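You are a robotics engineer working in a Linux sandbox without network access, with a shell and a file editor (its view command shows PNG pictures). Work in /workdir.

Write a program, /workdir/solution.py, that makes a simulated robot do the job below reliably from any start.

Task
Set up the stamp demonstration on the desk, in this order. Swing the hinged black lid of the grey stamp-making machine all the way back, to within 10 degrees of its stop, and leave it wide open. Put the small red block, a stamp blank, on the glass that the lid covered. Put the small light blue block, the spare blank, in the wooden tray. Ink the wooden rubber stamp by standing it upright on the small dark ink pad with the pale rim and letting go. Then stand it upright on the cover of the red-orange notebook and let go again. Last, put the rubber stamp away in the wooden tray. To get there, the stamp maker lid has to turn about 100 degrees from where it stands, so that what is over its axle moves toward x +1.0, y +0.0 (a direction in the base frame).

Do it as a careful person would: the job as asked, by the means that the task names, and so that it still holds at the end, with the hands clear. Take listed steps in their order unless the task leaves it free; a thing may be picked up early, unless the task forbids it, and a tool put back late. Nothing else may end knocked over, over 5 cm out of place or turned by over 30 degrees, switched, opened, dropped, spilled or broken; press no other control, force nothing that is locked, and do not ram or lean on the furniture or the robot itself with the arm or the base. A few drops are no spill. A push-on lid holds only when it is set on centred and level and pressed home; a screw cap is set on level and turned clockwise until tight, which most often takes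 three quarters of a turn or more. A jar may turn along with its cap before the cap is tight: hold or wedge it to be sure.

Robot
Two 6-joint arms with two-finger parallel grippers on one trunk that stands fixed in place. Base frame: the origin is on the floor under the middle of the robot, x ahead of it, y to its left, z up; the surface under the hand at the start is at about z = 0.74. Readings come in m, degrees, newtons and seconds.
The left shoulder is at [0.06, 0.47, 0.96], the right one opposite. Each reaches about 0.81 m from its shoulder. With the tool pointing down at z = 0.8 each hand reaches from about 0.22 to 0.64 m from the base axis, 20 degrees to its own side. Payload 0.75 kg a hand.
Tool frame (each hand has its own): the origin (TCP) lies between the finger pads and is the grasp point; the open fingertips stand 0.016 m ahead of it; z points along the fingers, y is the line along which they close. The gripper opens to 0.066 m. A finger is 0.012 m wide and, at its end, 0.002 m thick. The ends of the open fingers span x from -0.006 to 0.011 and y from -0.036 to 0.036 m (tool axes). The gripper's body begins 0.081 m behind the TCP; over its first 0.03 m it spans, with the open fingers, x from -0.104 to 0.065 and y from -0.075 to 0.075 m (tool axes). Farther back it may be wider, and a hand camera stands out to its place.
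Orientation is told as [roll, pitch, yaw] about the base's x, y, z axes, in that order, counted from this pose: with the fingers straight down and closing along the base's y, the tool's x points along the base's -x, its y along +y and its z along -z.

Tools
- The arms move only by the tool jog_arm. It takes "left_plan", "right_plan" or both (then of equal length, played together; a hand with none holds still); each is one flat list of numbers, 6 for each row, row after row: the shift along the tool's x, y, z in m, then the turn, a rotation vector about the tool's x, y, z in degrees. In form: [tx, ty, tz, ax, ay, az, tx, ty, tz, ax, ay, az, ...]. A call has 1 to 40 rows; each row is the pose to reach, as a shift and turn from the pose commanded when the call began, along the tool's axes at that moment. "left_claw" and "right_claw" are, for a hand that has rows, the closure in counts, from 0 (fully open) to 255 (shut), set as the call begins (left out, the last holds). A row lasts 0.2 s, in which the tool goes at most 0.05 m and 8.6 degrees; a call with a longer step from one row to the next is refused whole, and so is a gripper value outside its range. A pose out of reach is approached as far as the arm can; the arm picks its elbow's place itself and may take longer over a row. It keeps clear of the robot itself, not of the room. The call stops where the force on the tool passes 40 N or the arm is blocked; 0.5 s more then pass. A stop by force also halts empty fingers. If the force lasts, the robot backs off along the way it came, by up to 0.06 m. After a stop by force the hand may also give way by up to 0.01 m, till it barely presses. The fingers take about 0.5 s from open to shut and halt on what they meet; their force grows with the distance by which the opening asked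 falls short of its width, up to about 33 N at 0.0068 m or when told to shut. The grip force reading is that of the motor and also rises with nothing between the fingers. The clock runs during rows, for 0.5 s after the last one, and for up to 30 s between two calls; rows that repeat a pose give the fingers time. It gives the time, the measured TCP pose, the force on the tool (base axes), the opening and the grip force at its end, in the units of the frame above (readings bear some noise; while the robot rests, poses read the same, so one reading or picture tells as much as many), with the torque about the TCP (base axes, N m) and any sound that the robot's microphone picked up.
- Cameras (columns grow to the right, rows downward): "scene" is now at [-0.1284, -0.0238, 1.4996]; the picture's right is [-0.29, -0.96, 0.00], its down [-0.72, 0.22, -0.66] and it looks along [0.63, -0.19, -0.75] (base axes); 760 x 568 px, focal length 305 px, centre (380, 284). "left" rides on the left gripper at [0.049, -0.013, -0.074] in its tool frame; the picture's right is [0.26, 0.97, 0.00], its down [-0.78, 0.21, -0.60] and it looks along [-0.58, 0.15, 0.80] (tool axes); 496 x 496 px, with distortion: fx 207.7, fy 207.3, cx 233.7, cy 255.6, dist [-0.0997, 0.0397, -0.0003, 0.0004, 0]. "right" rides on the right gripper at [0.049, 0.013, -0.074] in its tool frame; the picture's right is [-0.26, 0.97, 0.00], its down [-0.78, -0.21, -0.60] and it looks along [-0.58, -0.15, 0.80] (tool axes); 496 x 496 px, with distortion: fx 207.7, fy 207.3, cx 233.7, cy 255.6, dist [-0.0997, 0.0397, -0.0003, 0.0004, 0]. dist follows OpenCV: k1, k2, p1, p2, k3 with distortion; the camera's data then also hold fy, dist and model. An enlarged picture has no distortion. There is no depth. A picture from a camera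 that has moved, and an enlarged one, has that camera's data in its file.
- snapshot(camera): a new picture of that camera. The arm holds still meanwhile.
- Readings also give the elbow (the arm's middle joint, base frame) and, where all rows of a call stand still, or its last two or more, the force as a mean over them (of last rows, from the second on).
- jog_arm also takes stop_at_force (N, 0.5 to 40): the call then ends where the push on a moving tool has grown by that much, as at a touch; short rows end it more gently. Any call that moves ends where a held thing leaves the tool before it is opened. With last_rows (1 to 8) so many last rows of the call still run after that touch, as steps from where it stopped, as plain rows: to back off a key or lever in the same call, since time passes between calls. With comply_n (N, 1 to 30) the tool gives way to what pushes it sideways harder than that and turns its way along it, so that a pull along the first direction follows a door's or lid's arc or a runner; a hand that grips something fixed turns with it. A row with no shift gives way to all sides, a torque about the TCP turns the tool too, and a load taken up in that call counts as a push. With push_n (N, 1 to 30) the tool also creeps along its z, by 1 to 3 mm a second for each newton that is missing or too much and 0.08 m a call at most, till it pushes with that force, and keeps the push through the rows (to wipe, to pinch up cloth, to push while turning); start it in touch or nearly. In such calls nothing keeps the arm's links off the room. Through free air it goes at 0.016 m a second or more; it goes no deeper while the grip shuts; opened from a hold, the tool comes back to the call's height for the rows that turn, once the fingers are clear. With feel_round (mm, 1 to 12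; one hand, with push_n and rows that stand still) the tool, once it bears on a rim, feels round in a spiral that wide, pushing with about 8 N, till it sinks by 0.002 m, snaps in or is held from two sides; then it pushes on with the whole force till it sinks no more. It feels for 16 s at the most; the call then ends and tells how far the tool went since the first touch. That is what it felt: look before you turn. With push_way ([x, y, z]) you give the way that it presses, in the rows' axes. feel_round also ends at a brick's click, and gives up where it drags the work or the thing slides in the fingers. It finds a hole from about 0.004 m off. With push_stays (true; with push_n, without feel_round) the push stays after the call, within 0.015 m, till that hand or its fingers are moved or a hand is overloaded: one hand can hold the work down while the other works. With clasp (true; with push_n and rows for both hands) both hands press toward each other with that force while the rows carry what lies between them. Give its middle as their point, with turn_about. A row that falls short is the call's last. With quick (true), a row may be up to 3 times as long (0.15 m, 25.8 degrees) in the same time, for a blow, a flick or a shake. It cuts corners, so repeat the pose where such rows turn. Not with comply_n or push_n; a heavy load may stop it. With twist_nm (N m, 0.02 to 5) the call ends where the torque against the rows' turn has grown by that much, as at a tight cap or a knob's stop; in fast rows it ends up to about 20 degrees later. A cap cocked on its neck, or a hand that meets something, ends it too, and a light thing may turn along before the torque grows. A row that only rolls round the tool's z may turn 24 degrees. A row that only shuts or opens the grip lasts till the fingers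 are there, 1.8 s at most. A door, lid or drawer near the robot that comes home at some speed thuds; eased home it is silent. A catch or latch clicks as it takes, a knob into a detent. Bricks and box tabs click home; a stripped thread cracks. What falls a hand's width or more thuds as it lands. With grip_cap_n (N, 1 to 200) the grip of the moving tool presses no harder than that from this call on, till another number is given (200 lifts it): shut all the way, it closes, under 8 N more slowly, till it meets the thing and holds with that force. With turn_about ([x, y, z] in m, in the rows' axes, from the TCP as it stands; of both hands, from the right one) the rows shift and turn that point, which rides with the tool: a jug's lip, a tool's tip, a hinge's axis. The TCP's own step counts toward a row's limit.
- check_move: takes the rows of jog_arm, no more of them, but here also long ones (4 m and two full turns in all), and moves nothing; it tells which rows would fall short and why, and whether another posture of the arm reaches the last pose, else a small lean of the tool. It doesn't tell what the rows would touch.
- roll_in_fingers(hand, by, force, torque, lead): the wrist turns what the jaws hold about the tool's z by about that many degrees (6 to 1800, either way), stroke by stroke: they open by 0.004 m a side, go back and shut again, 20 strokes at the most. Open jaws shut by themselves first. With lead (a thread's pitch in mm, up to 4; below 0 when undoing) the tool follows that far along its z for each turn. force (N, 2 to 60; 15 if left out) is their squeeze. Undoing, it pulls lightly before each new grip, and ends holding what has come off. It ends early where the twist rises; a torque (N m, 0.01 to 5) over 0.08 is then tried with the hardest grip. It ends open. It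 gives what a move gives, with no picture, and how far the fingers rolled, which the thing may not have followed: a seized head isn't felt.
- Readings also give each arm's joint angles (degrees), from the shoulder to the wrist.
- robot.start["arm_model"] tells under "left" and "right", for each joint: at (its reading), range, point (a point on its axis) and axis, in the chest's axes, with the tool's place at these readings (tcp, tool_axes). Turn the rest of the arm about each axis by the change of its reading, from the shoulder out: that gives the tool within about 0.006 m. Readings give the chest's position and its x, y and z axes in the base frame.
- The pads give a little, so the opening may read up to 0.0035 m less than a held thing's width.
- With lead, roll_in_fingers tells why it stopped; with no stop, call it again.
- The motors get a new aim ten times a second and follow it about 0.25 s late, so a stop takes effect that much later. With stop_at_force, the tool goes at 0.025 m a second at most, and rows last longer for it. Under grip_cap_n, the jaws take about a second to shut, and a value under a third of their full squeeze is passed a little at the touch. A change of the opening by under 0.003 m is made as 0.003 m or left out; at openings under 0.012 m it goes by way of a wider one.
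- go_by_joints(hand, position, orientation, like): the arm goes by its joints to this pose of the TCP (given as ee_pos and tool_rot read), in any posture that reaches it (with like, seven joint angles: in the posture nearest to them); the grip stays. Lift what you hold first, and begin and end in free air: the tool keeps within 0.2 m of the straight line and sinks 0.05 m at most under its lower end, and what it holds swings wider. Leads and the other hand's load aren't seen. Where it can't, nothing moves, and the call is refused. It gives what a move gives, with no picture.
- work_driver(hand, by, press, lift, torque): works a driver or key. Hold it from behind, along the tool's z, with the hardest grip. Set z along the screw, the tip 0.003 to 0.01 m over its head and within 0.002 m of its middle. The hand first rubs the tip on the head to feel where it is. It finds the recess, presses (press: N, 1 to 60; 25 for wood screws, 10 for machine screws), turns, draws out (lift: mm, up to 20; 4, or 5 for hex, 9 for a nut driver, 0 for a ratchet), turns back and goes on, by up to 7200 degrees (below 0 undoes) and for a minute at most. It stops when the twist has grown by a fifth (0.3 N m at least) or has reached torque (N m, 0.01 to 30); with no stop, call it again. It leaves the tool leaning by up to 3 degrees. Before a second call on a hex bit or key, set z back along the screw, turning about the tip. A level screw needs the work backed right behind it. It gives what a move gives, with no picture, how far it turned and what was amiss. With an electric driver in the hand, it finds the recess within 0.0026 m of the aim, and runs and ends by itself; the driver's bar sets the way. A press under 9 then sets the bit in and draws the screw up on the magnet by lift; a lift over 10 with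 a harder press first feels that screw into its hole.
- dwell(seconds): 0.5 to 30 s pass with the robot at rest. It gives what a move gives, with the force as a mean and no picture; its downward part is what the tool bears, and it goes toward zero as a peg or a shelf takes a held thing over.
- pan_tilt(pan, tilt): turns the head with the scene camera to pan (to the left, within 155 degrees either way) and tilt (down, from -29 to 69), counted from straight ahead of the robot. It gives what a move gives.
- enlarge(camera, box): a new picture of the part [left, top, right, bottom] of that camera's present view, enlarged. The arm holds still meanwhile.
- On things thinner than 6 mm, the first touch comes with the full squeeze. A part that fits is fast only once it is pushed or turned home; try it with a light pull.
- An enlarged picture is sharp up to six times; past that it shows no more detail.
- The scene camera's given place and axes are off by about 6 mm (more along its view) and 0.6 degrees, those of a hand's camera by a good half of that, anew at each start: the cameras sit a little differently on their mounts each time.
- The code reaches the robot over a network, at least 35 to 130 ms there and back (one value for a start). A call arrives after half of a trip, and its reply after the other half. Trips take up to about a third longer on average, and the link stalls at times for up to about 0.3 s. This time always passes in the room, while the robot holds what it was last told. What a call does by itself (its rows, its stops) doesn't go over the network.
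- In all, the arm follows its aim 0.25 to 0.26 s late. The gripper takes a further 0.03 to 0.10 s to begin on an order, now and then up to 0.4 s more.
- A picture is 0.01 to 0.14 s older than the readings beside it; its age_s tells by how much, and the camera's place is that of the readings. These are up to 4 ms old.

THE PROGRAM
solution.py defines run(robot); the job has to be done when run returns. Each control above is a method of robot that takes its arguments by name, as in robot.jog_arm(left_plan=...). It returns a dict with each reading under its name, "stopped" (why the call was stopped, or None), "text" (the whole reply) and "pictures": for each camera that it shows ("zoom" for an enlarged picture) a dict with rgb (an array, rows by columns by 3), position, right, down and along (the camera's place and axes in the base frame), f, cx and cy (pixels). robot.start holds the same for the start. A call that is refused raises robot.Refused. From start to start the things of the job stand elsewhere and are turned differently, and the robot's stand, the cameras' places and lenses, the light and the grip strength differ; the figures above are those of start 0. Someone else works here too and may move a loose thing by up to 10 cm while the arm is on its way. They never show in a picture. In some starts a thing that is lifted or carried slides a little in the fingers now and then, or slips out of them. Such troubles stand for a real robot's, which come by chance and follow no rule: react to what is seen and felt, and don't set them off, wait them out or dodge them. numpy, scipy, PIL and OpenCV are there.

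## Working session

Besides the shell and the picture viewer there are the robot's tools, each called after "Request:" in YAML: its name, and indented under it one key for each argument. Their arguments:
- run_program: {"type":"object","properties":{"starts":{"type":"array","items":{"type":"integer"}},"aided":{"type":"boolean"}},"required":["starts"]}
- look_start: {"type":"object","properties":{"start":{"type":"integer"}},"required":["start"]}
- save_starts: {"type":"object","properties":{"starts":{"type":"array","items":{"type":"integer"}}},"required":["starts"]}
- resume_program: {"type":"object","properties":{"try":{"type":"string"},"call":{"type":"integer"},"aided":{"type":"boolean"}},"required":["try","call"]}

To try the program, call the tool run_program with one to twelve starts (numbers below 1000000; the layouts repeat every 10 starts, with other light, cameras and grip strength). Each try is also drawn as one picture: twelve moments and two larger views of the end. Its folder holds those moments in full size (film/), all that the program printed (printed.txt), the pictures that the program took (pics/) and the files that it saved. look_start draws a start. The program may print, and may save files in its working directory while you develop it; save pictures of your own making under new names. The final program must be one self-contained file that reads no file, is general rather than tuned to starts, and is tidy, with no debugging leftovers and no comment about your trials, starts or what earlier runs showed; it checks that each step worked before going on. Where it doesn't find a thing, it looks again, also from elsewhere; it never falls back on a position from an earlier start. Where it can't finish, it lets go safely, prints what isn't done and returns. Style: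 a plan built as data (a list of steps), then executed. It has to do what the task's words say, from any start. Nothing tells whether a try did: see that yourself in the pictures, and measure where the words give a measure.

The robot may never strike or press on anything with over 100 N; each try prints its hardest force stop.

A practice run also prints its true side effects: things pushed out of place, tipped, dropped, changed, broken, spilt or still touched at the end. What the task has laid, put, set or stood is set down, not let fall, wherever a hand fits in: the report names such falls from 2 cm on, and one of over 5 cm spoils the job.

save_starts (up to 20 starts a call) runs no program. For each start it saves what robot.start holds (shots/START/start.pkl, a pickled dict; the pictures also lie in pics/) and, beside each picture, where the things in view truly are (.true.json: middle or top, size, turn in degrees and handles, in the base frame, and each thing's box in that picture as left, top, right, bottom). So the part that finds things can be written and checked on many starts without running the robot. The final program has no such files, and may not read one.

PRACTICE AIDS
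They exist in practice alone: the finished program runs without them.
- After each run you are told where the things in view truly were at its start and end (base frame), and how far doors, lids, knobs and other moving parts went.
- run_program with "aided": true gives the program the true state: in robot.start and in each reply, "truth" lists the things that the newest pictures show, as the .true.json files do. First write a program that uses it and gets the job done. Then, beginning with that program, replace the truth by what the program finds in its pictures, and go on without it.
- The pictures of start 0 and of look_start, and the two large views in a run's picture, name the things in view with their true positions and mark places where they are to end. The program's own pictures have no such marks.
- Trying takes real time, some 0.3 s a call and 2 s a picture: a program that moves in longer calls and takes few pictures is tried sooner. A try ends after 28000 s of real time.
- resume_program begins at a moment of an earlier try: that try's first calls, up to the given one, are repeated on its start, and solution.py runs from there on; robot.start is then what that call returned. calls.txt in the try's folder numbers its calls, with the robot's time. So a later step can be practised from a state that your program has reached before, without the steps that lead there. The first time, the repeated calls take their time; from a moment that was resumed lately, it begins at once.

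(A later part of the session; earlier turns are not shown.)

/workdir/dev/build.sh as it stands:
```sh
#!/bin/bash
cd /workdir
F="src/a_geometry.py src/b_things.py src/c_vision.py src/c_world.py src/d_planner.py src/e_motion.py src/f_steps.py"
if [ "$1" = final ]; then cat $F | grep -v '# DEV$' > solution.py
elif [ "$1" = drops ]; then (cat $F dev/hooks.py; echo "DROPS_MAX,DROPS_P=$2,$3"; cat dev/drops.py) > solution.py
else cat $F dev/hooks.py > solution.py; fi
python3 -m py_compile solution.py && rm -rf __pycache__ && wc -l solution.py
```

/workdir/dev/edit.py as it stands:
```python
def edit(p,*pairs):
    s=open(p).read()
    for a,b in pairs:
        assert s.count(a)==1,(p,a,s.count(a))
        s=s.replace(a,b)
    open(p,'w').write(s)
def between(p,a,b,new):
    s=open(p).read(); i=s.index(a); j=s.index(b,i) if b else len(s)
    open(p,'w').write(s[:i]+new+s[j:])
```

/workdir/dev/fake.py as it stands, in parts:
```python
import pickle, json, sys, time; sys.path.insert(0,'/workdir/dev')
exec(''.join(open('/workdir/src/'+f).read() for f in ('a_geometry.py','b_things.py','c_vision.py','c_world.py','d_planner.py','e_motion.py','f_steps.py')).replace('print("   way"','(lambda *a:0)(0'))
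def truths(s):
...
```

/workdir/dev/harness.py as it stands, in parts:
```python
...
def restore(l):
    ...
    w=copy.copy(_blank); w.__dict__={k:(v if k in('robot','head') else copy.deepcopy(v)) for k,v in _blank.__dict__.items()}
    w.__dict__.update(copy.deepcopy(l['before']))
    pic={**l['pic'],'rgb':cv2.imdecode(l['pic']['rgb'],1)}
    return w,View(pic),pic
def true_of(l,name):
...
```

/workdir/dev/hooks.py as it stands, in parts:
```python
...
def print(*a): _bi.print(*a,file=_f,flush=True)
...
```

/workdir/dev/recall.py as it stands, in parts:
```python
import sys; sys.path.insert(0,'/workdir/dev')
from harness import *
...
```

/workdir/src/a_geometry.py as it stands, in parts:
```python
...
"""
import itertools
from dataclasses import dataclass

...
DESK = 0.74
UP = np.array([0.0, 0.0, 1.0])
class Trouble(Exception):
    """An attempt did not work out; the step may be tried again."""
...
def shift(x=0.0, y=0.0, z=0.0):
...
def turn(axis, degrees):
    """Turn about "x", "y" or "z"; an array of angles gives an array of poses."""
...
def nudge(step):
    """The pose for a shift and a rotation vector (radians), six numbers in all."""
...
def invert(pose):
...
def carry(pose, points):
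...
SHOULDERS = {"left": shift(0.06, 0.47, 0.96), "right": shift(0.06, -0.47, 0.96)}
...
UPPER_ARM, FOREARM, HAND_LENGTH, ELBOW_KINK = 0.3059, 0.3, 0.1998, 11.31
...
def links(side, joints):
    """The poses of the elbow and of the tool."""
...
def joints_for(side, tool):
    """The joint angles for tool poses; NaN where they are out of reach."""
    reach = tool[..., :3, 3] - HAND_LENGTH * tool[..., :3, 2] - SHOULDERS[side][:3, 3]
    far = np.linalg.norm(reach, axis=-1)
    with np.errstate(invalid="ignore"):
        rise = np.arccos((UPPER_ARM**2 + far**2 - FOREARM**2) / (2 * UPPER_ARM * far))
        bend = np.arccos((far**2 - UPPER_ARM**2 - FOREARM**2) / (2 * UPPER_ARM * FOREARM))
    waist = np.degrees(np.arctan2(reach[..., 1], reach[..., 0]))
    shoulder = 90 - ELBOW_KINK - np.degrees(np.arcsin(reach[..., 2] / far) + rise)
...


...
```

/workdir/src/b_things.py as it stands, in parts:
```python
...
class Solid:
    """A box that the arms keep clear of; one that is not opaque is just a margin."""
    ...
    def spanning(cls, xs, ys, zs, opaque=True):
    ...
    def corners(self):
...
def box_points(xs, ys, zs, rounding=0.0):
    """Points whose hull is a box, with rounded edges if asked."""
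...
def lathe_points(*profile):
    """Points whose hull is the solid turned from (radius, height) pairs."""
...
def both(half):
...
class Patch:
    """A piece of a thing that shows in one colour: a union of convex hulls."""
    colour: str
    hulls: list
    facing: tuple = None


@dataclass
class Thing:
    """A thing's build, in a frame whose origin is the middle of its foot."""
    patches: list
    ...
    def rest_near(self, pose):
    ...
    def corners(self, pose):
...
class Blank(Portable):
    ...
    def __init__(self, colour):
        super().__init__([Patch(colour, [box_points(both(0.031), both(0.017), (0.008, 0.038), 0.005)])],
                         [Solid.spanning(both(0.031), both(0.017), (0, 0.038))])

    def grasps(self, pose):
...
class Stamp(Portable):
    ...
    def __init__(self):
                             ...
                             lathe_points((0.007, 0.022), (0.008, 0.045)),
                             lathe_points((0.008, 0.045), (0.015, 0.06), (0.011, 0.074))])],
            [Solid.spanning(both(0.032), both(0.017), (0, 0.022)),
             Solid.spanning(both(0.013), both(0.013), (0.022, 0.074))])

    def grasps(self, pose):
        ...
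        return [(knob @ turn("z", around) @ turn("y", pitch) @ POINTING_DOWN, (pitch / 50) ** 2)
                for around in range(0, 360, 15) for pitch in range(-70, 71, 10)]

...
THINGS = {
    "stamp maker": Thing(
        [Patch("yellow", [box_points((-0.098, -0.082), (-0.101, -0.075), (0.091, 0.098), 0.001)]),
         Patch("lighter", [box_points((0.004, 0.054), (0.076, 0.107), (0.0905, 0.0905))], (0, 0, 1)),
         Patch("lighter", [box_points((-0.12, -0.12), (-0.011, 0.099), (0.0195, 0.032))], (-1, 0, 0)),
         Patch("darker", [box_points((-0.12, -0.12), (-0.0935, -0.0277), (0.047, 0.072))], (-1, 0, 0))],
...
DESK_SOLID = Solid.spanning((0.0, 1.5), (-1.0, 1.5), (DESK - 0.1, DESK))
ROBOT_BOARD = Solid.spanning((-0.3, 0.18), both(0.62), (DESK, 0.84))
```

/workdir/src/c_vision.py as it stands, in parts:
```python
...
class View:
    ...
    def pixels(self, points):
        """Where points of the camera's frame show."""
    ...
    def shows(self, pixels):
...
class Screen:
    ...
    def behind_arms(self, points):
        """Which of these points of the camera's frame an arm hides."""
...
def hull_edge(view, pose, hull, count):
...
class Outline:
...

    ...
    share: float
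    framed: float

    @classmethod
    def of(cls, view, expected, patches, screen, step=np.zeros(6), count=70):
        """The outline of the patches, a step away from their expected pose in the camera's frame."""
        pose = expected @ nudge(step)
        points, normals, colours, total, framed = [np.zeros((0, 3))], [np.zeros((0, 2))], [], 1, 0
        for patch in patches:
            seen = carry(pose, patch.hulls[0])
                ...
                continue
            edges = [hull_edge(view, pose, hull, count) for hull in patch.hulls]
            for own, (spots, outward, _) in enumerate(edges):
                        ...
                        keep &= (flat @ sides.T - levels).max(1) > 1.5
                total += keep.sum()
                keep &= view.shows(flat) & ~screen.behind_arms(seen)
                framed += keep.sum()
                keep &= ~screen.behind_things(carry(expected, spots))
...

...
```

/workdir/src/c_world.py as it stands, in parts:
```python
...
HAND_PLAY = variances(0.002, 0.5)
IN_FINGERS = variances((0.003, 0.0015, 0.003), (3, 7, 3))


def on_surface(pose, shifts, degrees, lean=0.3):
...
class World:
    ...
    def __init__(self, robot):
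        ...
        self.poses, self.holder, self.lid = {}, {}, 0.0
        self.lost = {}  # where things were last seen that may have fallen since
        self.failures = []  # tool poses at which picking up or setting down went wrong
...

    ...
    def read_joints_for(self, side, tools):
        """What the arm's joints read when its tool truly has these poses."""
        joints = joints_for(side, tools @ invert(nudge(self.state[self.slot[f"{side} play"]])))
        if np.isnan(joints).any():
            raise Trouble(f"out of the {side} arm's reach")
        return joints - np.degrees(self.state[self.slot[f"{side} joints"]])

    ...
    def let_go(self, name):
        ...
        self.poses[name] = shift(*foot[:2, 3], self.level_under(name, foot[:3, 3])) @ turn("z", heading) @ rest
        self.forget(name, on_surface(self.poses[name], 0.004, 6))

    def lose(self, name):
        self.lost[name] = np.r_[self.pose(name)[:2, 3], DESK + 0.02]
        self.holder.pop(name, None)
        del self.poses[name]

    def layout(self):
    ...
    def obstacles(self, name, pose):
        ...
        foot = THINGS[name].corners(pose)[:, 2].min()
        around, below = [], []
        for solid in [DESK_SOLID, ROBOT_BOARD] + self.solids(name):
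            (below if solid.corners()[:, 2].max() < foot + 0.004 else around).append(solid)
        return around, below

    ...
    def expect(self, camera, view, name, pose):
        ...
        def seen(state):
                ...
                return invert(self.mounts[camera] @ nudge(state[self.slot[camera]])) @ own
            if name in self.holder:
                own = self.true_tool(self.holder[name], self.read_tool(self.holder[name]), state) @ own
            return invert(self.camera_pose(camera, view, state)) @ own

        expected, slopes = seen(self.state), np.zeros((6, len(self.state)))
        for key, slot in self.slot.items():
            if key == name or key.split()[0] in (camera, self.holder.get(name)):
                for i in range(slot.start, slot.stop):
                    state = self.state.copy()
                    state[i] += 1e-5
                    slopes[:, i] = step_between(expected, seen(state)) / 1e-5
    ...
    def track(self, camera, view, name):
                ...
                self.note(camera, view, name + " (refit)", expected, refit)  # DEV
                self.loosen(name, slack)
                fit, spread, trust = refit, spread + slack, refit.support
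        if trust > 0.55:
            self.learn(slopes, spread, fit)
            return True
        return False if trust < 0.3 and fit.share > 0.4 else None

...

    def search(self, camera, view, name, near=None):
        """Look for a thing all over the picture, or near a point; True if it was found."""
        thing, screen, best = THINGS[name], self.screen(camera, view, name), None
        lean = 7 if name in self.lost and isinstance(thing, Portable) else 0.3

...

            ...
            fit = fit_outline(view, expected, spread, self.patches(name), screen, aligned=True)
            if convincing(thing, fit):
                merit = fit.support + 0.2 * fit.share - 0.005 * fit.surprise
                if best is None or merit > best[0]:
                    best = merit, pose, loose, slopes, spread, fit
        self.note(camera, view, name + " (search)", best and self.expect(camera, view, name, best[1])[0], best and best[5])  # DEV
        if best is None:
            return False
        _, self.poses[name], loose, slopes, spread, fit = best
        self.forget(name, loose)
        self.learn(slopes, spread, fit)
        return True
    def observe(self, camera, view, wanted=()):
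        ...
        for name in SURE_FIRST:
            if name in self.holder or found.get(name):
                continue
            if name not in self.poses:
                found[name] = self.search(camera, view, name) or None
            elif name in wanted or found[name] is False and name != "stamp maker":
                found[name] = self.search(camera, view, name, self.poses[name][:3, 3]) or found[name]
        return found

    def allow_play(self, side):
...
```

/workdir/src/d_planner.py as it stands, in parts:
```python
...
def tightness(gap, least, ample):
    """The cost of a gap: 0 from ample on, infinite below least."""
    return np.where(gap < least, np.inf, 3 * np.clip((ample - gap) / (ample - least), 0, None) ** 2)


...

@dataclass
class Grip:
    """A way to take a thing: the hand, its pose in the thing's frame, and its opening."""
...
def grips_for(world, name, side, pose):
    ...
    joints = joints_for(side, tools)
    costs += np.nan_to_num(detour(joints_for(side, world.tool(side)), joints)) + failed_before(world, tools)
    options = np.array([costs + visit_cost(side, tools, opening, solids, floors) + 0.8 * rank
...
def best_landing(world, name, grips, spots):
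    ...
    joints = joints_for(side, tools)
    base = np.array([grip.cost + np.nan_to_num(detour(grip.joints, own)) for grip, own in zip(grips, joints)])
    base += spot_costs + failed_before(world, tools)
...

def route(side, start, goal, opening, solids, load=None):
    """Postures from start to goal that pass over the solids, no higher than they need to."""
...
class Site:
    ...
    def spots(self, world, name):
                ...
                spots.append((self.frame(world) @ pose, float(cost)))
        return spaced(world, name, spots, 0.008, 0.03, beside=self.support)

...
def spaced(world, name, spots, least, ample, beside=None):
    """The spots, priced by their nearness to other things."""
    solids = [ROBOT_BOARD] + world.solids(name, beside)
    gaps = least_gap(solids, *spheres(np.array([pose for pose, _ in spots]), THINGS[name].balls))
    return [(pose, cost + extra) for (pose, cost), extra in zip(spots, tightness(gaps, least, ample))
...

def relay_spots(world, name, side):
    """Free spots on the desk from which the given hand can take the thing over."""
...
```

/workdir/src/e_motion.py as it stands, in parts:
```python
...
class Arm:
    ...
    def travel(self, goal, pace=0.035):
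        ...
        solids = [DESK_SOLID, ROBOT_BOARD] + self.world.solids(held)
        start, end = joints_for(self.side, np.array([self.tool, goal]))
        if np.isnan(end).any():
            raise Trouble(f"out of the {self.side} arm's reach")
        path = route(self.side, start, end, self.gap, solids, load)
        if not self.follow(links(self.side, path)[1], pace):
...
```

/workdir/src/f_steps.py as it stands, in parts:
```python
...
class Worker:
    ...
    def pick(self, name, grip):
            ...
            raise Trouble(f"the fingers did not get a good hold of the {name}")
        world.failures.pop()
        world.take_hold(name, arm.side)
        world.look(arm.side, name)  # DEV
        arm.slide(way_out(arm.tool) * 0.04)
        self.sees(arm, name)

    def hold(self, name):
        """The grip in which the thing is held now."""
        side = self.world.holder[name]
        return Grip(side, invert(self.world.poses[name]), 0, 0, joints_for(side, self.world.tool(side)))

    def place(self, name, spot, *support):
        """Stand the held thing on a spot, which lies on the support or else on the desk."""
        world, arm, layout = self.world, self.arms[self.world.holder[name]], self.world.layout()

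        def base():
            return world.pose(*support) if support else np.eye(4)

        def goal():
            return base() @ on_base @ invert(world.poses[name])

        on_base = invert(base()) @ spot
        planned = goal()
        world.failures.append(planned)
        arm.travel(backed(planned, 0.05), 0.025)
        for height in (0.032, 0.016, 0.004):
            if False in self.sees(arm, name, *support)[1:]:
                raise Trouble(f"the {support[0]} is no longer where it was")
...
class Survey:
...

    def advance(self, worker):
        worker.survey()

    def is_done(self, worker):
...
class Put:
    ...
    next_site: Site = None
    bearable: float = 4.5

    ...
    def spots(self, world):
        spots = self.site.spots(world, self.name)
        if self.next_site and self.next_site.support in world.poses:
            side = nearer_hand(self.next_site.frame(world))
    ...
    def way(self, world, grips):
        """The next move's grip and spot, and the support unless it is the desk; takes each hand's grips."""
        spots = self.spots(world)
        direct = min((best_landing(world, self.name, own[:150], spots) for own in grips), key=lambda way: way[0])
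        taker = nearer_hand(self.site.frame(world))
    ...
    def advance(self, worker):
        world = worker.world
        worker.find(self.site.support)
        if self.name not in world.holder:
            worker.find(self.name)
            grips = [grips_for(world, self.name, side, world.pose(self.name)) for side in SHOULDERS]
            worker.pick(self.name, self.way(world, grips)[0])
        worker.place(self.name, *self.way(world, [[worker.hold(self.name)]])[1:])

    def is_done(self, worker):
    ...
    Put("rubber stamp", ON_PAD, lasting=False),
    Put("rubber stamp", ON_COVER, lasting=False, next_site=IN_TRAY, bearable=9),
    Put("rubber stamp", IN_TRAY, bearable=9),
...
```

View /workdir/tmp/a.png

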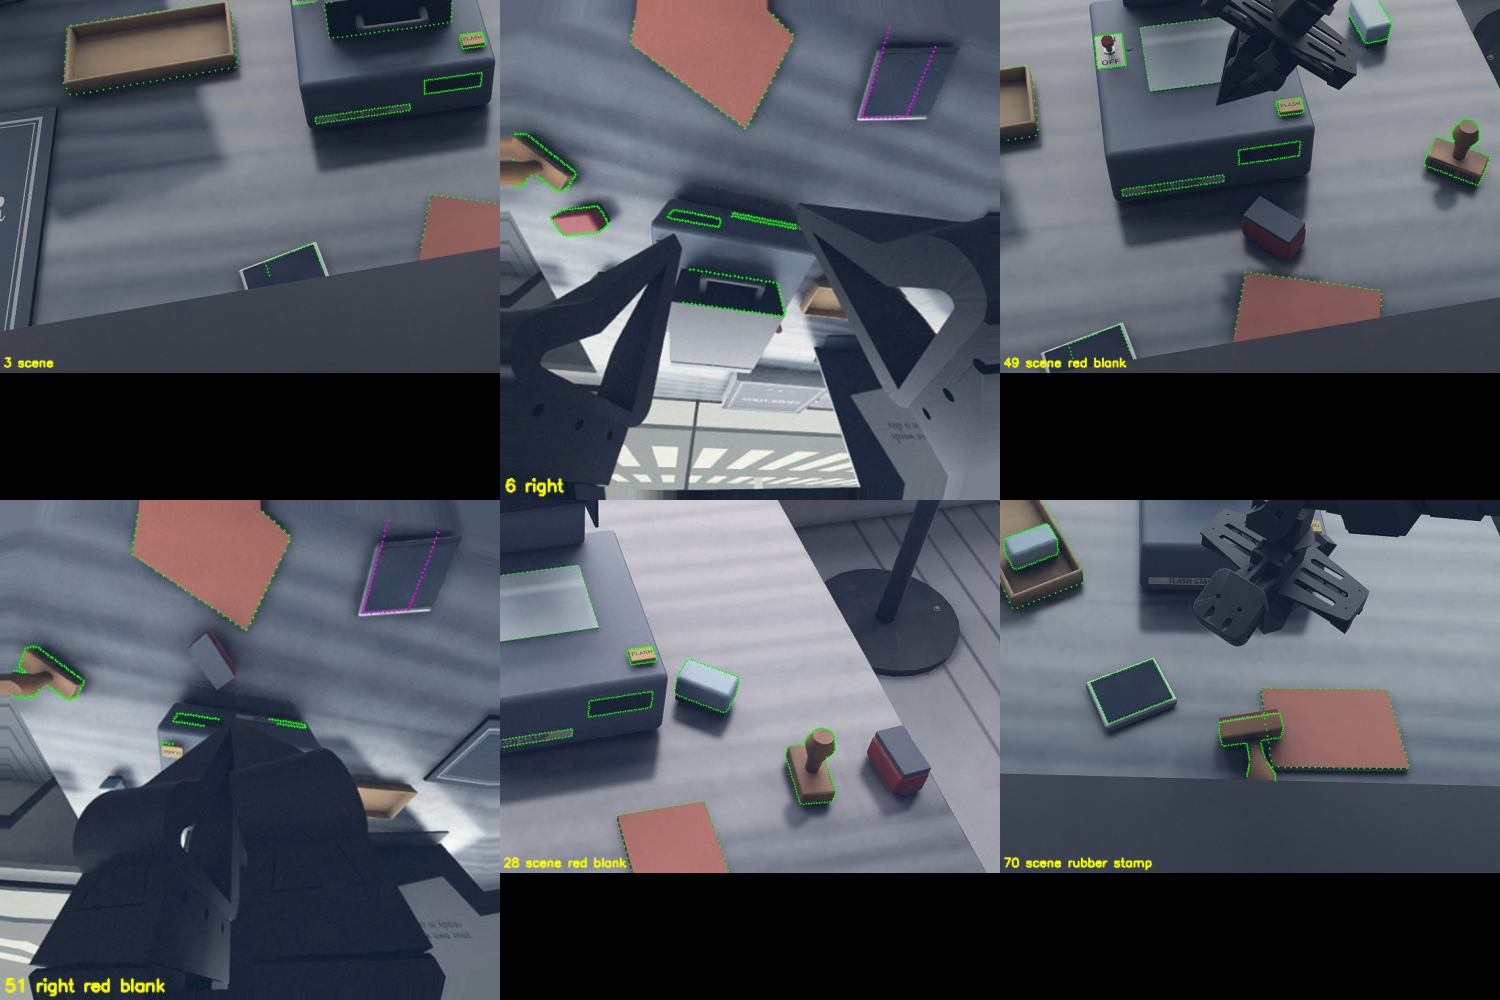

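```bash
cd /workdir && nproc && free -g | head -2 && cp -r src tmp/src_v2 && cat > tmp/e2.py <<'EOF'
import sys; sys.path.insert(0,'/workdir/dev')
from edit import *
edit('src/a_geometry.py',
('''    """The joint angles for tool poses; NaN where they are out of reach."""''','''    """The joint angles for tool poses; toward one out of reach, the arm is straight."""'''),
('''    with np.errstate(invalid="ignore"):
        rise = np.arccos((UPPER_ARM**2 + far**2 - FOREARM**2) / (2 * UPPER_ARM * far))
        bend = np.arccos((far**2 - UPPER_ARM**2 - FOREARM**2) / (2 * UPPER_ARM * FOREARM))
''','''    rise = np.arccos(np.clip((UPPER_ARM**2 + far**2 - FOREARM**2) / (2 * UPPER_ARM * far), -1, 1))
    bend = np.arccos(np.clip((far**2 - UPPER_ARM**2 - FOREARM**2) / (2 * UPPER_ARM * FOREARM), -1, 1))
'''))
edit('src/b_things.py',
('''    """A piece of a thing that shows in one colour: a union of convex hulls."""
    colour: str
    hulls: list
    facing: tuple = None
''','''    """A piece of a thing that shows in one colour: a union of convex hulls.

    A flat one shows only to the side that it faces.  A sole is a hull of another colour under it.
    """
    colour: str
    hulls: list
    facing: tuple = None
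    sole: np.ndarray = None
'''),
('''        super().__init__([Patch(colour, [box_points(both(0.031), both(0.017), (0.008, 0.038), 0.005)])],
                         [Solid.spanning(both(0.031), both(0.017), (0, 0.038))])
''','''        super().__init__([Patch(colour, [box_points(both(0.031), both(0.017), (0.008, 0.038), 0.005)],
                                sole=box_points(both(0.0295), both(0.0155), (0, 0.008)))],
                         [Solid.spanning(both(0.031), both(0.017), (0, 0.038))])
'''),
('''                             lathe_points((0.008, 0.045), (0.015, 0.06), (0.011, 0.074))])],
''','''                             lathe_points((0.008, 0.045), (0.015, 0.06), (0.011, 0.074))],
                   sole=box_points(both(0.03), both(0.015), (0, 0.004)))],
'''),
("for pitch in range(-70, 71, 10)]","for pitch in range(-110, 111, 10)]"))
between('src/c_vision.py','''            edges = [hull_edge(view, pose, hull, count) for hull in patch.hulls]''','''                total += keep.sum()''',
'''            for spots, outward in patch_edges(view, pose, patch, count):
                seen = carry(pose, spots)
''')
edit('src/c_vision.py',
('''                total += keep.sum()
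                keep &= view.shows(flat) & ~screen.behind_arms(seen)
''','''                total += len(spots)
                keep = view.shows(view.pixels(seen)) & ~screen.behind_arms(seen)
'''),
('''@dataclass
class Outline:''','''def patch_edges(view, pose, patch, count):
    """The stretches (points, outward normals) that bound a patch in the picture."""
    from_below = patch.sole is not None and invert(pose)[2, 3] < patch.sole[:, 2].max()
    edges = [hull_edge(view, pose, hull, count) for hull in patch.hulls + [patch.sole] * int(from_below)]
    for own, (spots, outward, _) in enumerate(edges):
        flat = view.pixels(carry(pose, spots))
        beyond = np.array([(flat @ sides.T - levels).max(1) for _, _, (sides, levels) in edges])
        if own < len(patch.hulls):
            keep = (np.delete(beyond, own, 0) > 1.5).all(0)
        else:
            keep, outward = (beyond < -2.5).any(0), -outward
        if keep.any():
            yield spots[keep], outward[keep]


@dataclass
class Outline:'''),
('''    framed: float
    surprise: float

''','''    framed: float
    surprise: float

    @property
    def merit(self):
        return self.support * (0.6 + 0.4 * self.share) - 0.003 * self.surprise

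'''))
edit('src/c_world.py',
('''        joints = joints_for(side, tools @ invert(nudge(self.state[self.slot[f"{side} play"]])))
        if np.isnan(joints).any():
            raise Trouble(f"out of the {side} arm's reach")
''','''        joints = joints_for(side, tools @ invert(nudge(self.state[self.slot[f"{side} play"]])))
'''),
('''        around, below = [], []
        for solid in [DESK_SOLID, ROBOT_BOARD] + self.solids(name):
''','''        around, below = [ROBOT_BOARD], [DESK_SOLID]
        for solid in self.solids(name):
'''),
('''        self.lost = {}  # where''','''        self.evidence = {}  # the merit of the best fit that speaks for each pose
        self.lost = {}  # where'''),
('''        self.holder.pop(name, None)
        del self.poses[name]
''','''        self.holder.pop(name, None)
        del self.poses[name], self.evidence[name]
'''),
('''        self.forget(name, on_surface(self.poses[name], 0.004, 6))
''','''        self.forget(name, on_surface(self.poses[name], 0.004, 6))
        self.evidence[name] = SURE
'''),
('''                self.loosen(name, slack)
                fit, spread, trust = refit, spread + slack, refit.support
        if trust > 0.55:
            self.learn(slopes, spread, fit)
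''','''                self.loosen(name, slack)
                fit, spread, trust, self.evidence[name] = refit, spread + slack, refit.support, 0
        if trust > 0.55:
            self.learn(slopes, spread, fit)
            self.evidence[name] = max(self.evidence[name], fit.merit)
'''),
('''    def search(self, camera, view, name, near=None):
        """Look for a thing all over the picture, or near a point; True if it was found."""
        thing, screen, best = THINGS[name], self.screen(camera, view, name), None
''','''    def search(self, camera, view, name, near=None, merit=0.0):
        """Look all over the picture, or near a point, for a fit of more than that merit; True if there is one."""
        thing, screen, best = THINGS[name], self.screen(camera, view, name), None
'''),
('''            if convincing(thing, fit):
                merit = fit.support + 0.2 * fit.share - 0.005 * fit.surprise
                if best is None or merit > best[0]:
                    best = merit, pose, loose, slopes, spread, fit
''','''            tumbled = 0.04 * (pose[2, 2] < 0.5)
            if convincing(thing, fit) and fit.merit - tumbled > merit:
                merit, best = fit.merit - tumbled, (pose, loose, slopes, spread, fit)
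'''),
("best and self.expect(camera, view, name, best[1])[0], best and best[5])","best and self.expect(camera, view, name, best[0])[0], best and best[4])"),
('''        _, self.poses[name], loose, slopes, spread, fit = best
''','''        self.poses[name], loose, slopes, spread, fit = best
        self.evidence[name] = fit.merit
'''),
('''            if name in self.holder or found.get(name):
                continue
            if name not in self.poses:
                found[name] = self.search(camera, view, name) or None
            elif name in wanted or found[name] is False and name != "stamp maker":
                found[name] = self.search(camera, view, name, self.poses[name][:3, 3]) or found[name]
        return found
''','''            if name in self.holder:
                continue
            evidence = self.evidence.get(name, 0)
            if evidence < SURE:
                found[name] = self.search(camera, view, name, merit=evidence + 0.03) or found.get(name)
            missed = not found[name] if name in wanted else found[name] is False and name != "stamp maker"
            if missed and name in self.poses:
                found[name] = self.search(camera, view, name, self.poses[name][:3, 3]) or found[name]
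        return found
'''),
('''IN_FINGERS = variances((0.003, 0.0015, 0.003), (3, 7, 3))
''','''IN_FINGERS = variances((0.003, 0.0015, 0.003), (3, 7, 3))
SURE = 0.82  # until a thing has been seen with this merit, each picture is searched for a better fit
'''))
edit('src/d_planner.py',
('''    """The cost of a gap: 0 from ample on, infinite below least."""
    return np.where(gap < least, np.inf, 3 * np.clip((ample - gap) / (ample - least), 0, None) ** 2)
''','''    """The cost of a gap: 0 from ample on, steep below least, and soon infinite."""
    cost = 3 * np.clip((ample - gap) / (ample - least), 0, None) ** 2 + 3000 * np.clip(least - gap, 0, None)
    return np.where(gap < least - 0.006, np.inf, cost)
'''),
("costs += np.nan_to_num(detour(joints_for(side, world.tool(side)), joints)) + failed_before(world, tools)","costs += detour(joints_for(side, world.tool(side)), joints) + failed_before(world, tools)"),
("grip.cost + np.nan_to_num(detour(grip.joints, own))","grip.cost + detour(grip.joints, own)"))
edit('src/e_motion.py',
('''        start, end = joints_for(self.side, np.array([self.tool, goal]))
        if np.isnan(end).any():
            raise Trouble(f"out of the {self.side} arm's reach")
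''','''        start, end = joints_for(self.side, np.array([self.tool, goal]))
'''))
edit('dev/harness.py',("    w.__dict__.update(copy.deepcopy(l['before']))\n","    w.__dict__.update(copy.deepcopy(l['before']))\n    if 'evidence' not in l['before']: w.evidence={n:1 for n in w.poses}\n"))
EOF
python3 tmp/e2.py && dev/build.sh && cat dev/recall.py
```

```text
2
               total        used        free      shared  buff/cache   available
Mem:               3           0           3           0           0           3
1853 solution.py
import sys; sys.path.insert(0,'/workdir/dev')
from harness import *
name=sys.argv[1]; step=int(sys.argv[2]); tot=dict(hit=0,miss=0,fp=0,na=0); t0=time.time()
for run in sys.argv[3:]:
    L=looks(run); out=[]; last=None
    for i,l in list(enumerate(L))[:110]:
        t=true_of(l,name)
        if t and 'blank' not in name: last=t[0]
        if i%step: continue
        w,v,pic=restore(l)
        if name in w.holder: continue
        if l['cam']!='scene': w.allow_play(l['cam'])
        P=w.poses.get(name)
        if 'blank' in name and P is not None and t: last=min(t,key=lambda t:np.linalg.norm(t['centre']-P[:3,3])); last=last if np.linalg.norm(last['centre']-P[:3,3])<0.08 else None
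        elif 'blank' in name: last=None
        if last is not None: P=shift(*last['centre'][:2],last['foot_top_z'][0])@turn('z',last['yaw'])
        w.poses.pop(name,None); sc=w.screen(l['cam'],v,name); share=0
        if P is not None and in_good_view(v,sc,name,P[:3,3]): share=Outline.of(v,invert(sc.camera)@P,w.patches(name),sc).share
        NOTES.clear(); ok=w.search(l['cam'],v,name); f=NOTES[-1][2]
        if ok and P is not None and np.linalg.norm((w.poses[name]-P)[:2,3])>0.015: tot['fp']+=1; out.append(f"FP{i}{l['cam'][0]}({f.support:.2f}/{f.share:.1f}@{np.round(w.poses[name][:3,3],2)})")
        elif ok: tot['hit']+=1
        elif share>0.75: tot['miss']+=1; out.append(f"miss{i}{l['cam'][0]}")
        else: tot['na']+=1
    print(run,' '.join(out))
print(name,tot,'%.0fs'%(time.time()-t0))
```

```bash
cd /workdir && cat > tmp/e3.py <<'EOF'
import sys; sys.path.insert(0,'/workdir/dev')
from edit import *
between('src/d_planner.py','def relay_spots(','@dataclass\nclass Stroke','''def desk_spots(world, name, side, stance, room=0.05):
    """Free spots on the desk from which the given hand can take the thing again."""
    places = [shift(x, y, DESK) for x in np.arange(0.26, 0.43, 0.025) for y in np.arange(-0.4, 0.301, 0.025)]
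    spots = [(place @ turn("z", angle) @ stance, stretch(side, place) + (max(0.29 - place[0, 3], 0) / 0.04) ** 2)
             for place in places if stretch(side, place) < 6 for angle in range(0, 360, 30)]
    return spaced(world, name, spots, 0.3 * room, room)


def free_grips(world, name, side):
    """The ways in which a hand could hold the thing, if it had the choice."""
    grasps = sorted(THINGS[name].grasps(world.stance(name)), key=lambda grasp: grasp[1])
    return [Grip(side, grasp, 0, cost, joints_for(side, world.tool(side))) for grasp, cost in grasps]


''')
edit('src/d_planner.py',
('''    solids = [ROBOT_BOARD] + world.solids(name, beside)
    gaps =''','''    solids = [ROBOT_BOARD] + world.solids(name, beside)
    gaps ='''),
('''def route(side, start''','''def cheapest(world, name, grips, spots):
    """The best landing of all, given a list of grips for each hand."""
    return min((best_landing(world, name, own[:150], spots) for own in grips), key=lambda way: way[0])


def route(side, start'''),
("return spaced(world, name, spots, 0.008, 0.03, beside=self.support)","return spaced(world, name, spots, 0.005, 0.03, beside=self.support)"))
between('src/f_steps.py','''        spots = self.spots(world)
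        direct =''','''    def advance(self, worker):
        world = worker.world
        worker.find(self.site.support)''','''        name, spots = self.name, self.spots(world)
        cost, grip, spot = cheapest(world, name, grips, spots)
        print("   way", name, "direct", cost, grip and grip.side, [own[0].cost if own else None for own in grips])  # DEV
        if cost <= self.bearable:
            return grip, spot, self.site.support
        onward, taker, _ = cheapest(world, name, [free_grips(world, name, side) for side in SHOULDERS], spots)
        if taker is None:
            raise Trouble(f"no arm reaches the {self.site.support}")
        ways = [(cost - onward - self.bearable, grip, spot, self.site.support),
                cheapest(world, name, grips, desk_spots(world, name, taker.side, world.stance(name)))]
        lying = THINGS[name].rest_near(world.pose(name))
        if not np.allclose(lying, world.stance(name)) and min(way[0] for way in ways) > 9:
            # There is no room here to take it so that it can be stood up: it is moved into the open first.
            ways = [cheapest(world, name, grips, desk_spots(world, name, nearer_hand(world.pose(name)), lying, 0.1))]
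        print("   ways", onward, taker.side, [way[0] for way in ways])  # DEV
        cost, *way = min(ways, key=lambda way: way[0])
        if np.isinf(cost):
            raise Trouble(f"no arm can take the {name} there")
        return way

''')
edit('src/f_steps.py',
("bearable: float = 4.5","bearable: float = 3.5"),
('''        if self.next_site and self.next_site.support in world.poses:''','''        if spots and self.next_site and self.next_site.support in world.poses:'''),
('''        world.failures.pop()
        world.let_go(name)
        arm.open_to(THINGS[name].release, rows=4)
        arm.slide(way_out(arm.tool) * (HOVER + 0.01))
        if not self.sees(arm, name)[0]:
            self.find(name)
''','''        world.failures.pop()
        self.release(name)
        if not self.sees(arm, name)[0]:
            self.find(name)

    def release(self, name):
        arm = self.arms[self.world.holder[name]]
        self.world.let_go(name)
        arm.open_to(THINGS[name].release, rows=4)
        arm.slide(way_out(arm.tool) * (HOVER + 0.01))

    def unload(self, name):
        """Get a thing out of the hand safely: on a free spot, or else on whatever lies under it."""
        world, arm = self.world, self.arms[self.world.holder[name]]
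        spots = desk_spots(world, name, arm.side, THINGS[name].rest_near(world.pose(name)))
        _, _, spot = best_landing(world, name, [self.hold(name)], spots)
        if spot is not None:
            with contextlib.suppress(Trouble):
                self.place(name, spot)
        if name in world.holder:
            pose = world.pose(name)
            height = THINGS[name].corners(pose)[:, 2].min() - world.level_under(name, pose[:3, 3])
            level = arm.tool[2, 3] - height
            arm.slide(-max(height - 0.01, 0) * UP)
            arm.touch_down(level)
            self.release(name)
'''),
('''        world = worker.world
        for name, side in list(world.holder.items()):
            _, _, spot = best_landing(world, name, [worker.hold(name)], relay_spots(world, name, side))
            if spot is None:
                raise Trouble(f"no room on the desk for the {name}")
            worker.place(name, spot)
        worker.park()
''','''        for name in list(worker.world.holder):
            worker.unload(name)
        worker.park()
'''),
("lasting=False, next_site=IN_TRAY, bearable=9)","lasting=False, next_site=IN_TRAY, bearable=8)"),
("IN_TRAY, bearable=9)","IN_TRAY, bearable=8)"))
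edit('src/a_geometry.py',("import itertools\n","import contextlib\nimport itertools\n"))
edit('dev/fake.py',(""".replace('print("   way"','(lambda *a:0)(0')""",""".replace('print("   way','(lambda *a:0)("')"""))
EOF
python3 tmp/e3.py && dev/build.sh && timeout 550 python3 dev/fake.py 0 1 2 3 4 5 6 7 8 9 | grep -v '^  lid' | cut -c1-140
```

```text
1885 solution.py
== 0 {'stam': [0.57, -0.13], 'red ': [0.46, -0.31], 'blue': [0.64, -0.31], 'tray': [0.53, 0.14], 'rubb': [0.38, -0.4], 'ink ': [0.31, -0.01]
   red bl right ['stamp maker'] grip 2.0 land 0.6 0.066 tilt 21 lean 8 [ 0.58 -0.13] 0.2s
   blue b right RELAY grip 0.4 land 0.2 0.066 tilt 30 lean 0 [0.29 0.13] 1.0s
   blue b left ['tray'] grip 0.1 land 0.2 0.066 tilt 0 lean 0 [0.5  0.12] 0.3s
   rubber right ['ink pad'] grip 0.1 land 0.1 0.066 tilt 0 lean 0 [ 0.31 -0.01] 0.2s
   rubber right ['notebook'] grip 0.1 land 0.2 0.066 tilt 0 lean 0 [ 0.28 -0.19] 0.5s
   rubber left ['tray'] grip 1.1 land 0.1 0.066 tilt 40 lean 0 [0.57 0.16] 0.4s
== 1 {'stam': [0.52, -0.08], 'red ': [0.39, -0.25], 'blue': [0.56, -0.24], 'tray': [0.54, 0.14], 'rubb': [0.3, -0.28], 'ink ': [0.24, 0.23],
   red bl right ['stamp maker'] grip 1.5 land 0.3 0.066 tilt 41 lean 8 [ 0.53 -0.08] 0.3s
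   blue b right RELAY grip 0.2 land 0.1 0.066 tilt 20 lean 0 [0.29 0.05] 0.9s
   blue b left ['tray'] grip 0.1 land 0.3 0.066 tilt 0 lean 0 [0.5  0.14] 0.4s
   rubber right RELAY grip 0.2 land 0.1 0.066 tilt 10 lean 0 [0.31 0.05] 0.7s
   rubber left ['ink pad'] grip 0.1 land 0.1 0.066 tilt 0 lean 0 [0.24 0.23] 0.3s
   rubber left ['notebook'] grip 0.3 land 0.2 0.066 tilt 20 lean 0 [ 0.3  -0.09] 0.5s
   rubber left ['tray'] grip 0.4 land 0.2 0.066 tilt 20 lean 0 [0.58 0.13] 0.4s
== 2 {'stam': [0.57, -0.08], 'red ': [0.6, -0.25], 'blue': [0.7, -0.33], 'tray': [0.52, 0.15], 'rubb': [0.42, -0.27], 'ink ': [0.35, 0.03], 
   red bl right ['stamp maker'] grip 1.0 land 0.4 0.066 tilt 30 lean 0 [ 0.58 -0.08] 0.2s
   blue b right RELAY grip 2.2 land 0.7 0.066 tilt 41 lean 8 [0.29 0.15] 0.9s
   blue b left ['tray'] grip 0.1 land 0.4 0.066 tilt 0 lean 0 [0.49 0.13] 0.3s
   rubber right ['ink pad'] grip 0.2 land 0.2 0.066 tilt 10 lean 0 [0.35 0.03] 0.2s
   rubber right ['notebook'] grip 0.2 land 0.2 0.066 tilt 10 lean 0 [ 0.24 -0.11] 0.5s
   rubber left ['tray'] grip 0.7 land 0.3 0.066 tilt 20 lean 0 [0.55 0.17] 0.4s
== 3 {'stam': [0.52, -0.08], 'red ': [0.46, -0.32], 'blue': [0.62, -0.32], 'tray': [0.56, 0.21], 'rubb': [0.39, -0.35], 'ink ': [0.22, 0.07]
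   red bl right ['stamp maker'] grip 2.8 land 0.1 0.054 tilt 40 lean 0 [ 0.53 -0.08] 0.3s
   blue b right RELAY grip 0.1 land 0.1 0.066 tilt 10 lean 0 [0.31 0.  ] 1.0s
   blue b left ['tray'] grip 0.1 land 0.2 0.066 tilt 0 lean 0 [0.56 0.25] 0.4s
   rubber right ['ink pad'] grip 0.2 land 0.3 0.066 tilt 10 lean 0 [0.22 0.07] 0.2s
   rubber right ['notebook'] grip 0.3 land 0.1 0.066 tilt 10 lean 0 [ 0.23 -0.13] 0.5s
   rubber left ['tray'] grip 1.5 land 0.4 0.066 tilt 40 lean 0 [0.56 0.17] 0.4s
== 4 {'stam': [0.57, -0.13], 'red ': [0.52, -0.43], 'blue': [0.65, -0.36], 'tray': [0.57, 0.14], 'rubb': [0.42, -0.45], 'ink ': [0.34, -0.05
   red bl right ['stamp maker'] grip 0.2 land 0.3 0.066 tilt 20 lean 0 [ 0.58 -0.13] 0.2s
   blue b right RELAY grip 1.1 land 0.1 0.066 tilt 20 lean 0 [0.29 0.05] 0.9s
   blue b left ['tray'] grip 0.2 land 0.2 0.066 tilt 10 lean 0 [0.53 0.14] 0.4s
   rubber right ['ink pad'] grip 0.1 land 0.1 0.066 tilt 0 lean 0 [ 0.34 -0.05] 0.2s
   rubber right ['notebook'] grip 0.1 land 0.1 0.066 tilt 0 lean 0 [ 0.3  -0.17] 0.5s
   rubber left ['tray'] grip 0.9 land 0.2 0.066 tilt 40 lean 0 [0.61 0.15] 0.3s
== 5 {'stam': [0.57, -0.08], 'red ': [0.63, -0.29], 'blue': [0.67, -0.37], 'tray': [0.52, 0.13], 'rubb': [0.43, -0.34], 'ink ': [0.23, 0.09]
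   red bl right ['stamp maker'] grip 1.2 land 0.1 0.066 tilt 30 lean 0 [ 0.58 -0.08] 0.2s
   blue b right RELAY grip 0.4 land 0.1 0.066 tilt 30 lean 0 [0.34 0.08] 1.0s
   blue b left ['tray'] grip 0.1 land 0.1 0.066 tilt 0 lean 0 [0.48 0.12] 0.4s
   rubber right ['ink pad'] grip 0.1 land 0.4 0.066 tilt 0 lean 0 [0.23 0.09] 0.2s
   rubber right ['notebook'] grip 0.3 land 0.1 0.066 tilt 0 lean 0 [ 0.34 -0.07] 0.5s
   rubber left ['tray'] grip 0.3 land 0.1 0.066 tilt 20 lean 0 [0.55 0.14] 0.4s
== 6 {'stam': [0.57, -0.13], 'red ': [0.45, -0.46], 'blue': [0.64, -0.46], 'tray': [0.53, 0.19], 'rubb': [0.43, -0.33], 'ink ': [0.38, -0.05
   red bl right ['stamp maker'] grip 0.3 land 0.2 0.066 tilt 20 lean 0 [ 0.58 -0.13] 0.3s
   blue b right RELAY grip 0.2 land 0.1 0.066 tilt 10 lean 0 [0.31 0.05] 1.0s
   blue b left ['tray'] grip 0.1 land 0.1 0.066 tilt 0 lean 0 [0.49 0.19] 0.5s
   rubber right ['ink pad'] grip 0.1 land 0.1 0.066 tilt 0 lean 0 [ 0.38 -0.05] 0.2s
   rubber right ['notebook'] grip 0.1 land 0.1 0.066 tilt 0 lean 0 [ 0.29 -0.25] 0.4s
   rubber right RELAY grip 0.1 land 0.1 0.066 tilt 0 lean 0 [0.29 0.  ] 0.8s
   rubber left ['tray'] grip 0.2 land 0.2 0.066 tilt 10 lean 0 [0.57 0.19] 0.4s
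== 7 {'stam': [0.57, -0.13], 'red ': [0.48, -0.44], 'blue': [0.49, -0.3], 'tray': [0.5, 0.12], 'rubb': [0.36, -0.37], 'ink ': [0.25, 0.14], 
   red bl right ['stamp maker'] grip 0.3 land 0.2 0.066 tilt 20 lean 0 [ 0.58 -0.13] 0.2s
   blue b right RELAY grip 0.8 land 0.1 0.066 tilt 20 lean 0 [0.34 0.03] 0.9s
   blue b left ['tray'] grip 0.1 land 0.1 0.066 tilt 0 lean 0 [0.47 0.13] 0.3s
   rubber right ['ink pad'] grip 0.4 land 0.3 0.066 tilt 30 lean 0 [0.25 0.14] 0.2s
   rubber right ['notebook'] grip 0.6 land 0.2 0.066 tilt 30 lean 0 [ 0.26 -0.2 ] 0.5s
   rubber left ['tray'] grip 1.3 land 0.2 0.066 tilt 40 lean 0 [0.54 0.1 ] 0.3s
== 8 {'stam': [0.57, -0.13], 'red ': [0.48, -0.29], 'blue': [0.62, -0.46], 'tray': [0.52, 0.12], 'rubb': [0.38, -0.34], 'ink ': [0.28, 0.08]
   red bl right ['stamp maker'] grip 1.9 land 0.3 0.066 tilt 30 lean 0 [ 0.58 -0.13] 0.3s
   blue b right RELAY grip 0.2 land 0.1 0.066 tilt 10 lean 0 [ 0.29 -0.02] 0.9s
   blue b left ['tray'] grip 0.2 land 0.3 0.066 tilt 0 lean 0 [0.48 0.12] 0.4s
   rubber right ['ink pad'] grip 0.2 land 0.1 0.066 tilt 10 lean 0 [0.28 0.08] 0.2s
   rubber right ['notebook'] grip 0.1 land 0.1 0.066 tilt 10 lean 0 [ 0.32 -0.16] 0.5s
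   rubber left ['tray'] grip 0.9 land 0.1 0.066 tilt 40 lean 0 [0.56 0.12] 0.3s
== 9 {'stam': [0.52, -0.08], 'red ': [0.48, -0.24], 'blue': [0.71, -0.3], 'tray': [0.51, 0.16], 'rubb': [0.4, -0.28], 'ink ': [0.32, 0.16], 
   red bl right ['stamp maker'] grip 2.6 land 0.5 0.066 tilt 31 lean -8 [ 0.53 -0.08] 0.2s
   blue b right RELAY grip 2.4 land 0.2 0.066 tilt 41 lean 8 [0.29 0.05] 0.9s
   blue b left ['tray'] grip 0.1 land 0.1 0.066 tilt 0 lean 0 [0.51 0.2 ] 0.4s
   rubber right ['ink pad'] grip 0.7 land 0.4 0.066 tilt 40 lean 0 [0.32 0.16] 0.2s
   rubber left ['notebook'] grip 0.2 land 0.1 0.066 tilt 10 lean 0 [ 0.28 -0.08] 0.5s
   rubber left ['tray'] grip 0.2 land 0.1 0.066 tilt 10 lean 0 [0.52 0.12] 0.4s
```

```bash
cd /workdir && cat > dev/routes.py <<'EOF'
import sys; sys.path.insert(0,'/workdir/dev')
from fake import *
import fake
tt=0;hs=[]
for s in map(int,sys.argv[1:]):
  st=pickle.load(open(f'/workdir/shots/{s}/start.pkl','rb'))
  w=World(type('R',(),{'start':st})); w.poses=truths(s); w.lid=100; out=[]
  for step in PLAN[2:]:
    name=step.name
    for hop in range(3):
        grips=[grips_for(w,name,s_,w.pose(name)) for s_ in SHOULDERS]
        grip,spot,*sup=step.way(w,grips)
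        T=backed(w.pose(name)@grip.grasp,0.04); T2=backed(spot@grip.grasp,0.05)
        b=THINGS[name].balls; load=np.c_[carry(invert(grip.grasp),b[:,:3]),b[:,3]]
        solids=[DESK_SOLID,ROBOT_BOARD]+w.solids(name); t0=time.time()
        path=route(grip.side,*joints_for(grip.side,np.array([T,T2])),0.034,solids,load); tt+=time.time()-t0
        tools=links(grip.side,path)[1]; P=tools@invert(grip.grasp)
        h=max(p[2,3]-w.level_under(name,p[:3,3]) for p in P); hs.append(h)
        g=np.minimum(least_gap(solids,*spheres(tools,load)),arm_gap(grip.side,path,0.034,solids))
        out.append(f"{name[:3]} z{P[:,2,3].max():.2f} h{h*100:.0f} g{g.min()*100:.1f} n{len(path)}")
        w.poses[name]=spot
        if sup: break
  print(s,' | '.join(out))
print('time',tt,'mean h',np.mean(hs))
EOF
python3 dev/routes.py 0 1 2 3 4 5 6 7 8 9
```

```text
0 red z0.93 h15 g3.0 n77 | blu z1.03 h29 g4.0 n36 | blu z0.84 h10 g3.4 n25 | rub z0.84 h10 g4.0 n33 | rub z0.83 h9 g4.4 n43 | rub z0.96 h22 g3.2 n30
1 red z1.05 h22 g3.3 n66 | blu z0.95 h21 g2.2 n34 | blu z0.84 h10 g2.7 n55 | rub z0.83 h9 g4.0 n41 | rub z0.81 h7 g2.0 n21 | rub z0.80 h6 g2.5 n41 | rub z0.90 h15 g2.9 n47
2 red z1.05 h24 g3.3 n100 | blu z1.06 h32 g3.3 n41 | blu z0.84 h10 g3.4 n25 | rub z0.91 h16 g4.4 n45 | rub z0.83 h9 g3.0 n61 | rub z0.96 h22 g2.6 n69
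3 red z0.98 h19 g2.3 n35 | blu z1.03 h29 g5.0 n36 | blu z0.88 h14 g3.4 n42 | rub z0.89 h15 g1.9 n38 | rub z0.80 h6 g1.8 n27 | rub z0.93 h19 g2.8 n88
4 red z1.05 h26 g3.0 n77 | blu z1.05 h31 g3.9 n38 | blu z0.84 h10 g3.3 n27 | rub z0.96 h22 g4.6 n33 | rub z0.83 h9 g4.4 n18 | rub z0.90 h16 g3.2 n56
5 red z1.05 h24 g2.9 n28 | blu z1.04 h30 g4.2 n38 | blu z0.84 h10 g3.4 n14 | rub z0.90 h16 g2.6 n38 | rub z0.80 h6 g2.6 n19 | rub z0.90 h16 g3.6 n31
6 red z0.92 h15 g4.1 n58 | blu z1.03 h29 g3.8 n40 | blu z0.84 h9 g3.4 n15 | rub z0.90 h16 g3.3 n34 | rub z0.83 h9 g3.6 n35 | rub z0.80 h6 g4.0 n25 | rub z0.84 h10 g3.4 n38
7 red z0.92 h15 g4.1 n59 | blu z0.91 h17 g2.2 n27 | blu z0.84 h10 g3.4 n19 | rub z0.85 h11 g3.1 n63 | rub z0.84 h9 g4.6 n46 | rub z0.90 h16 g3.2 n33
8 red z0.99 h20 g2.0 n82 | blu z0.89 h15 g3.7 n38 | blu z0.84 h10 g3.4 n40 | rub z0.85 h11 g4.0 n33 | rub z0.80 h6 g4.0 n29 | rub z0.90 h16 g3.2 n30
9 red z0.93 h19 g2.0 n115 | blu z1.16 h42 g3.9 n41 | blu z0.84 h10 g3.1 n19 | rub z0.93 h19 g4.9 n58 | rub z0.80 h6 g4.0 n25 | rub z0.90 h16 g3.4 n33
time 7.188562631607056 mean h 0.15734666856845228
```

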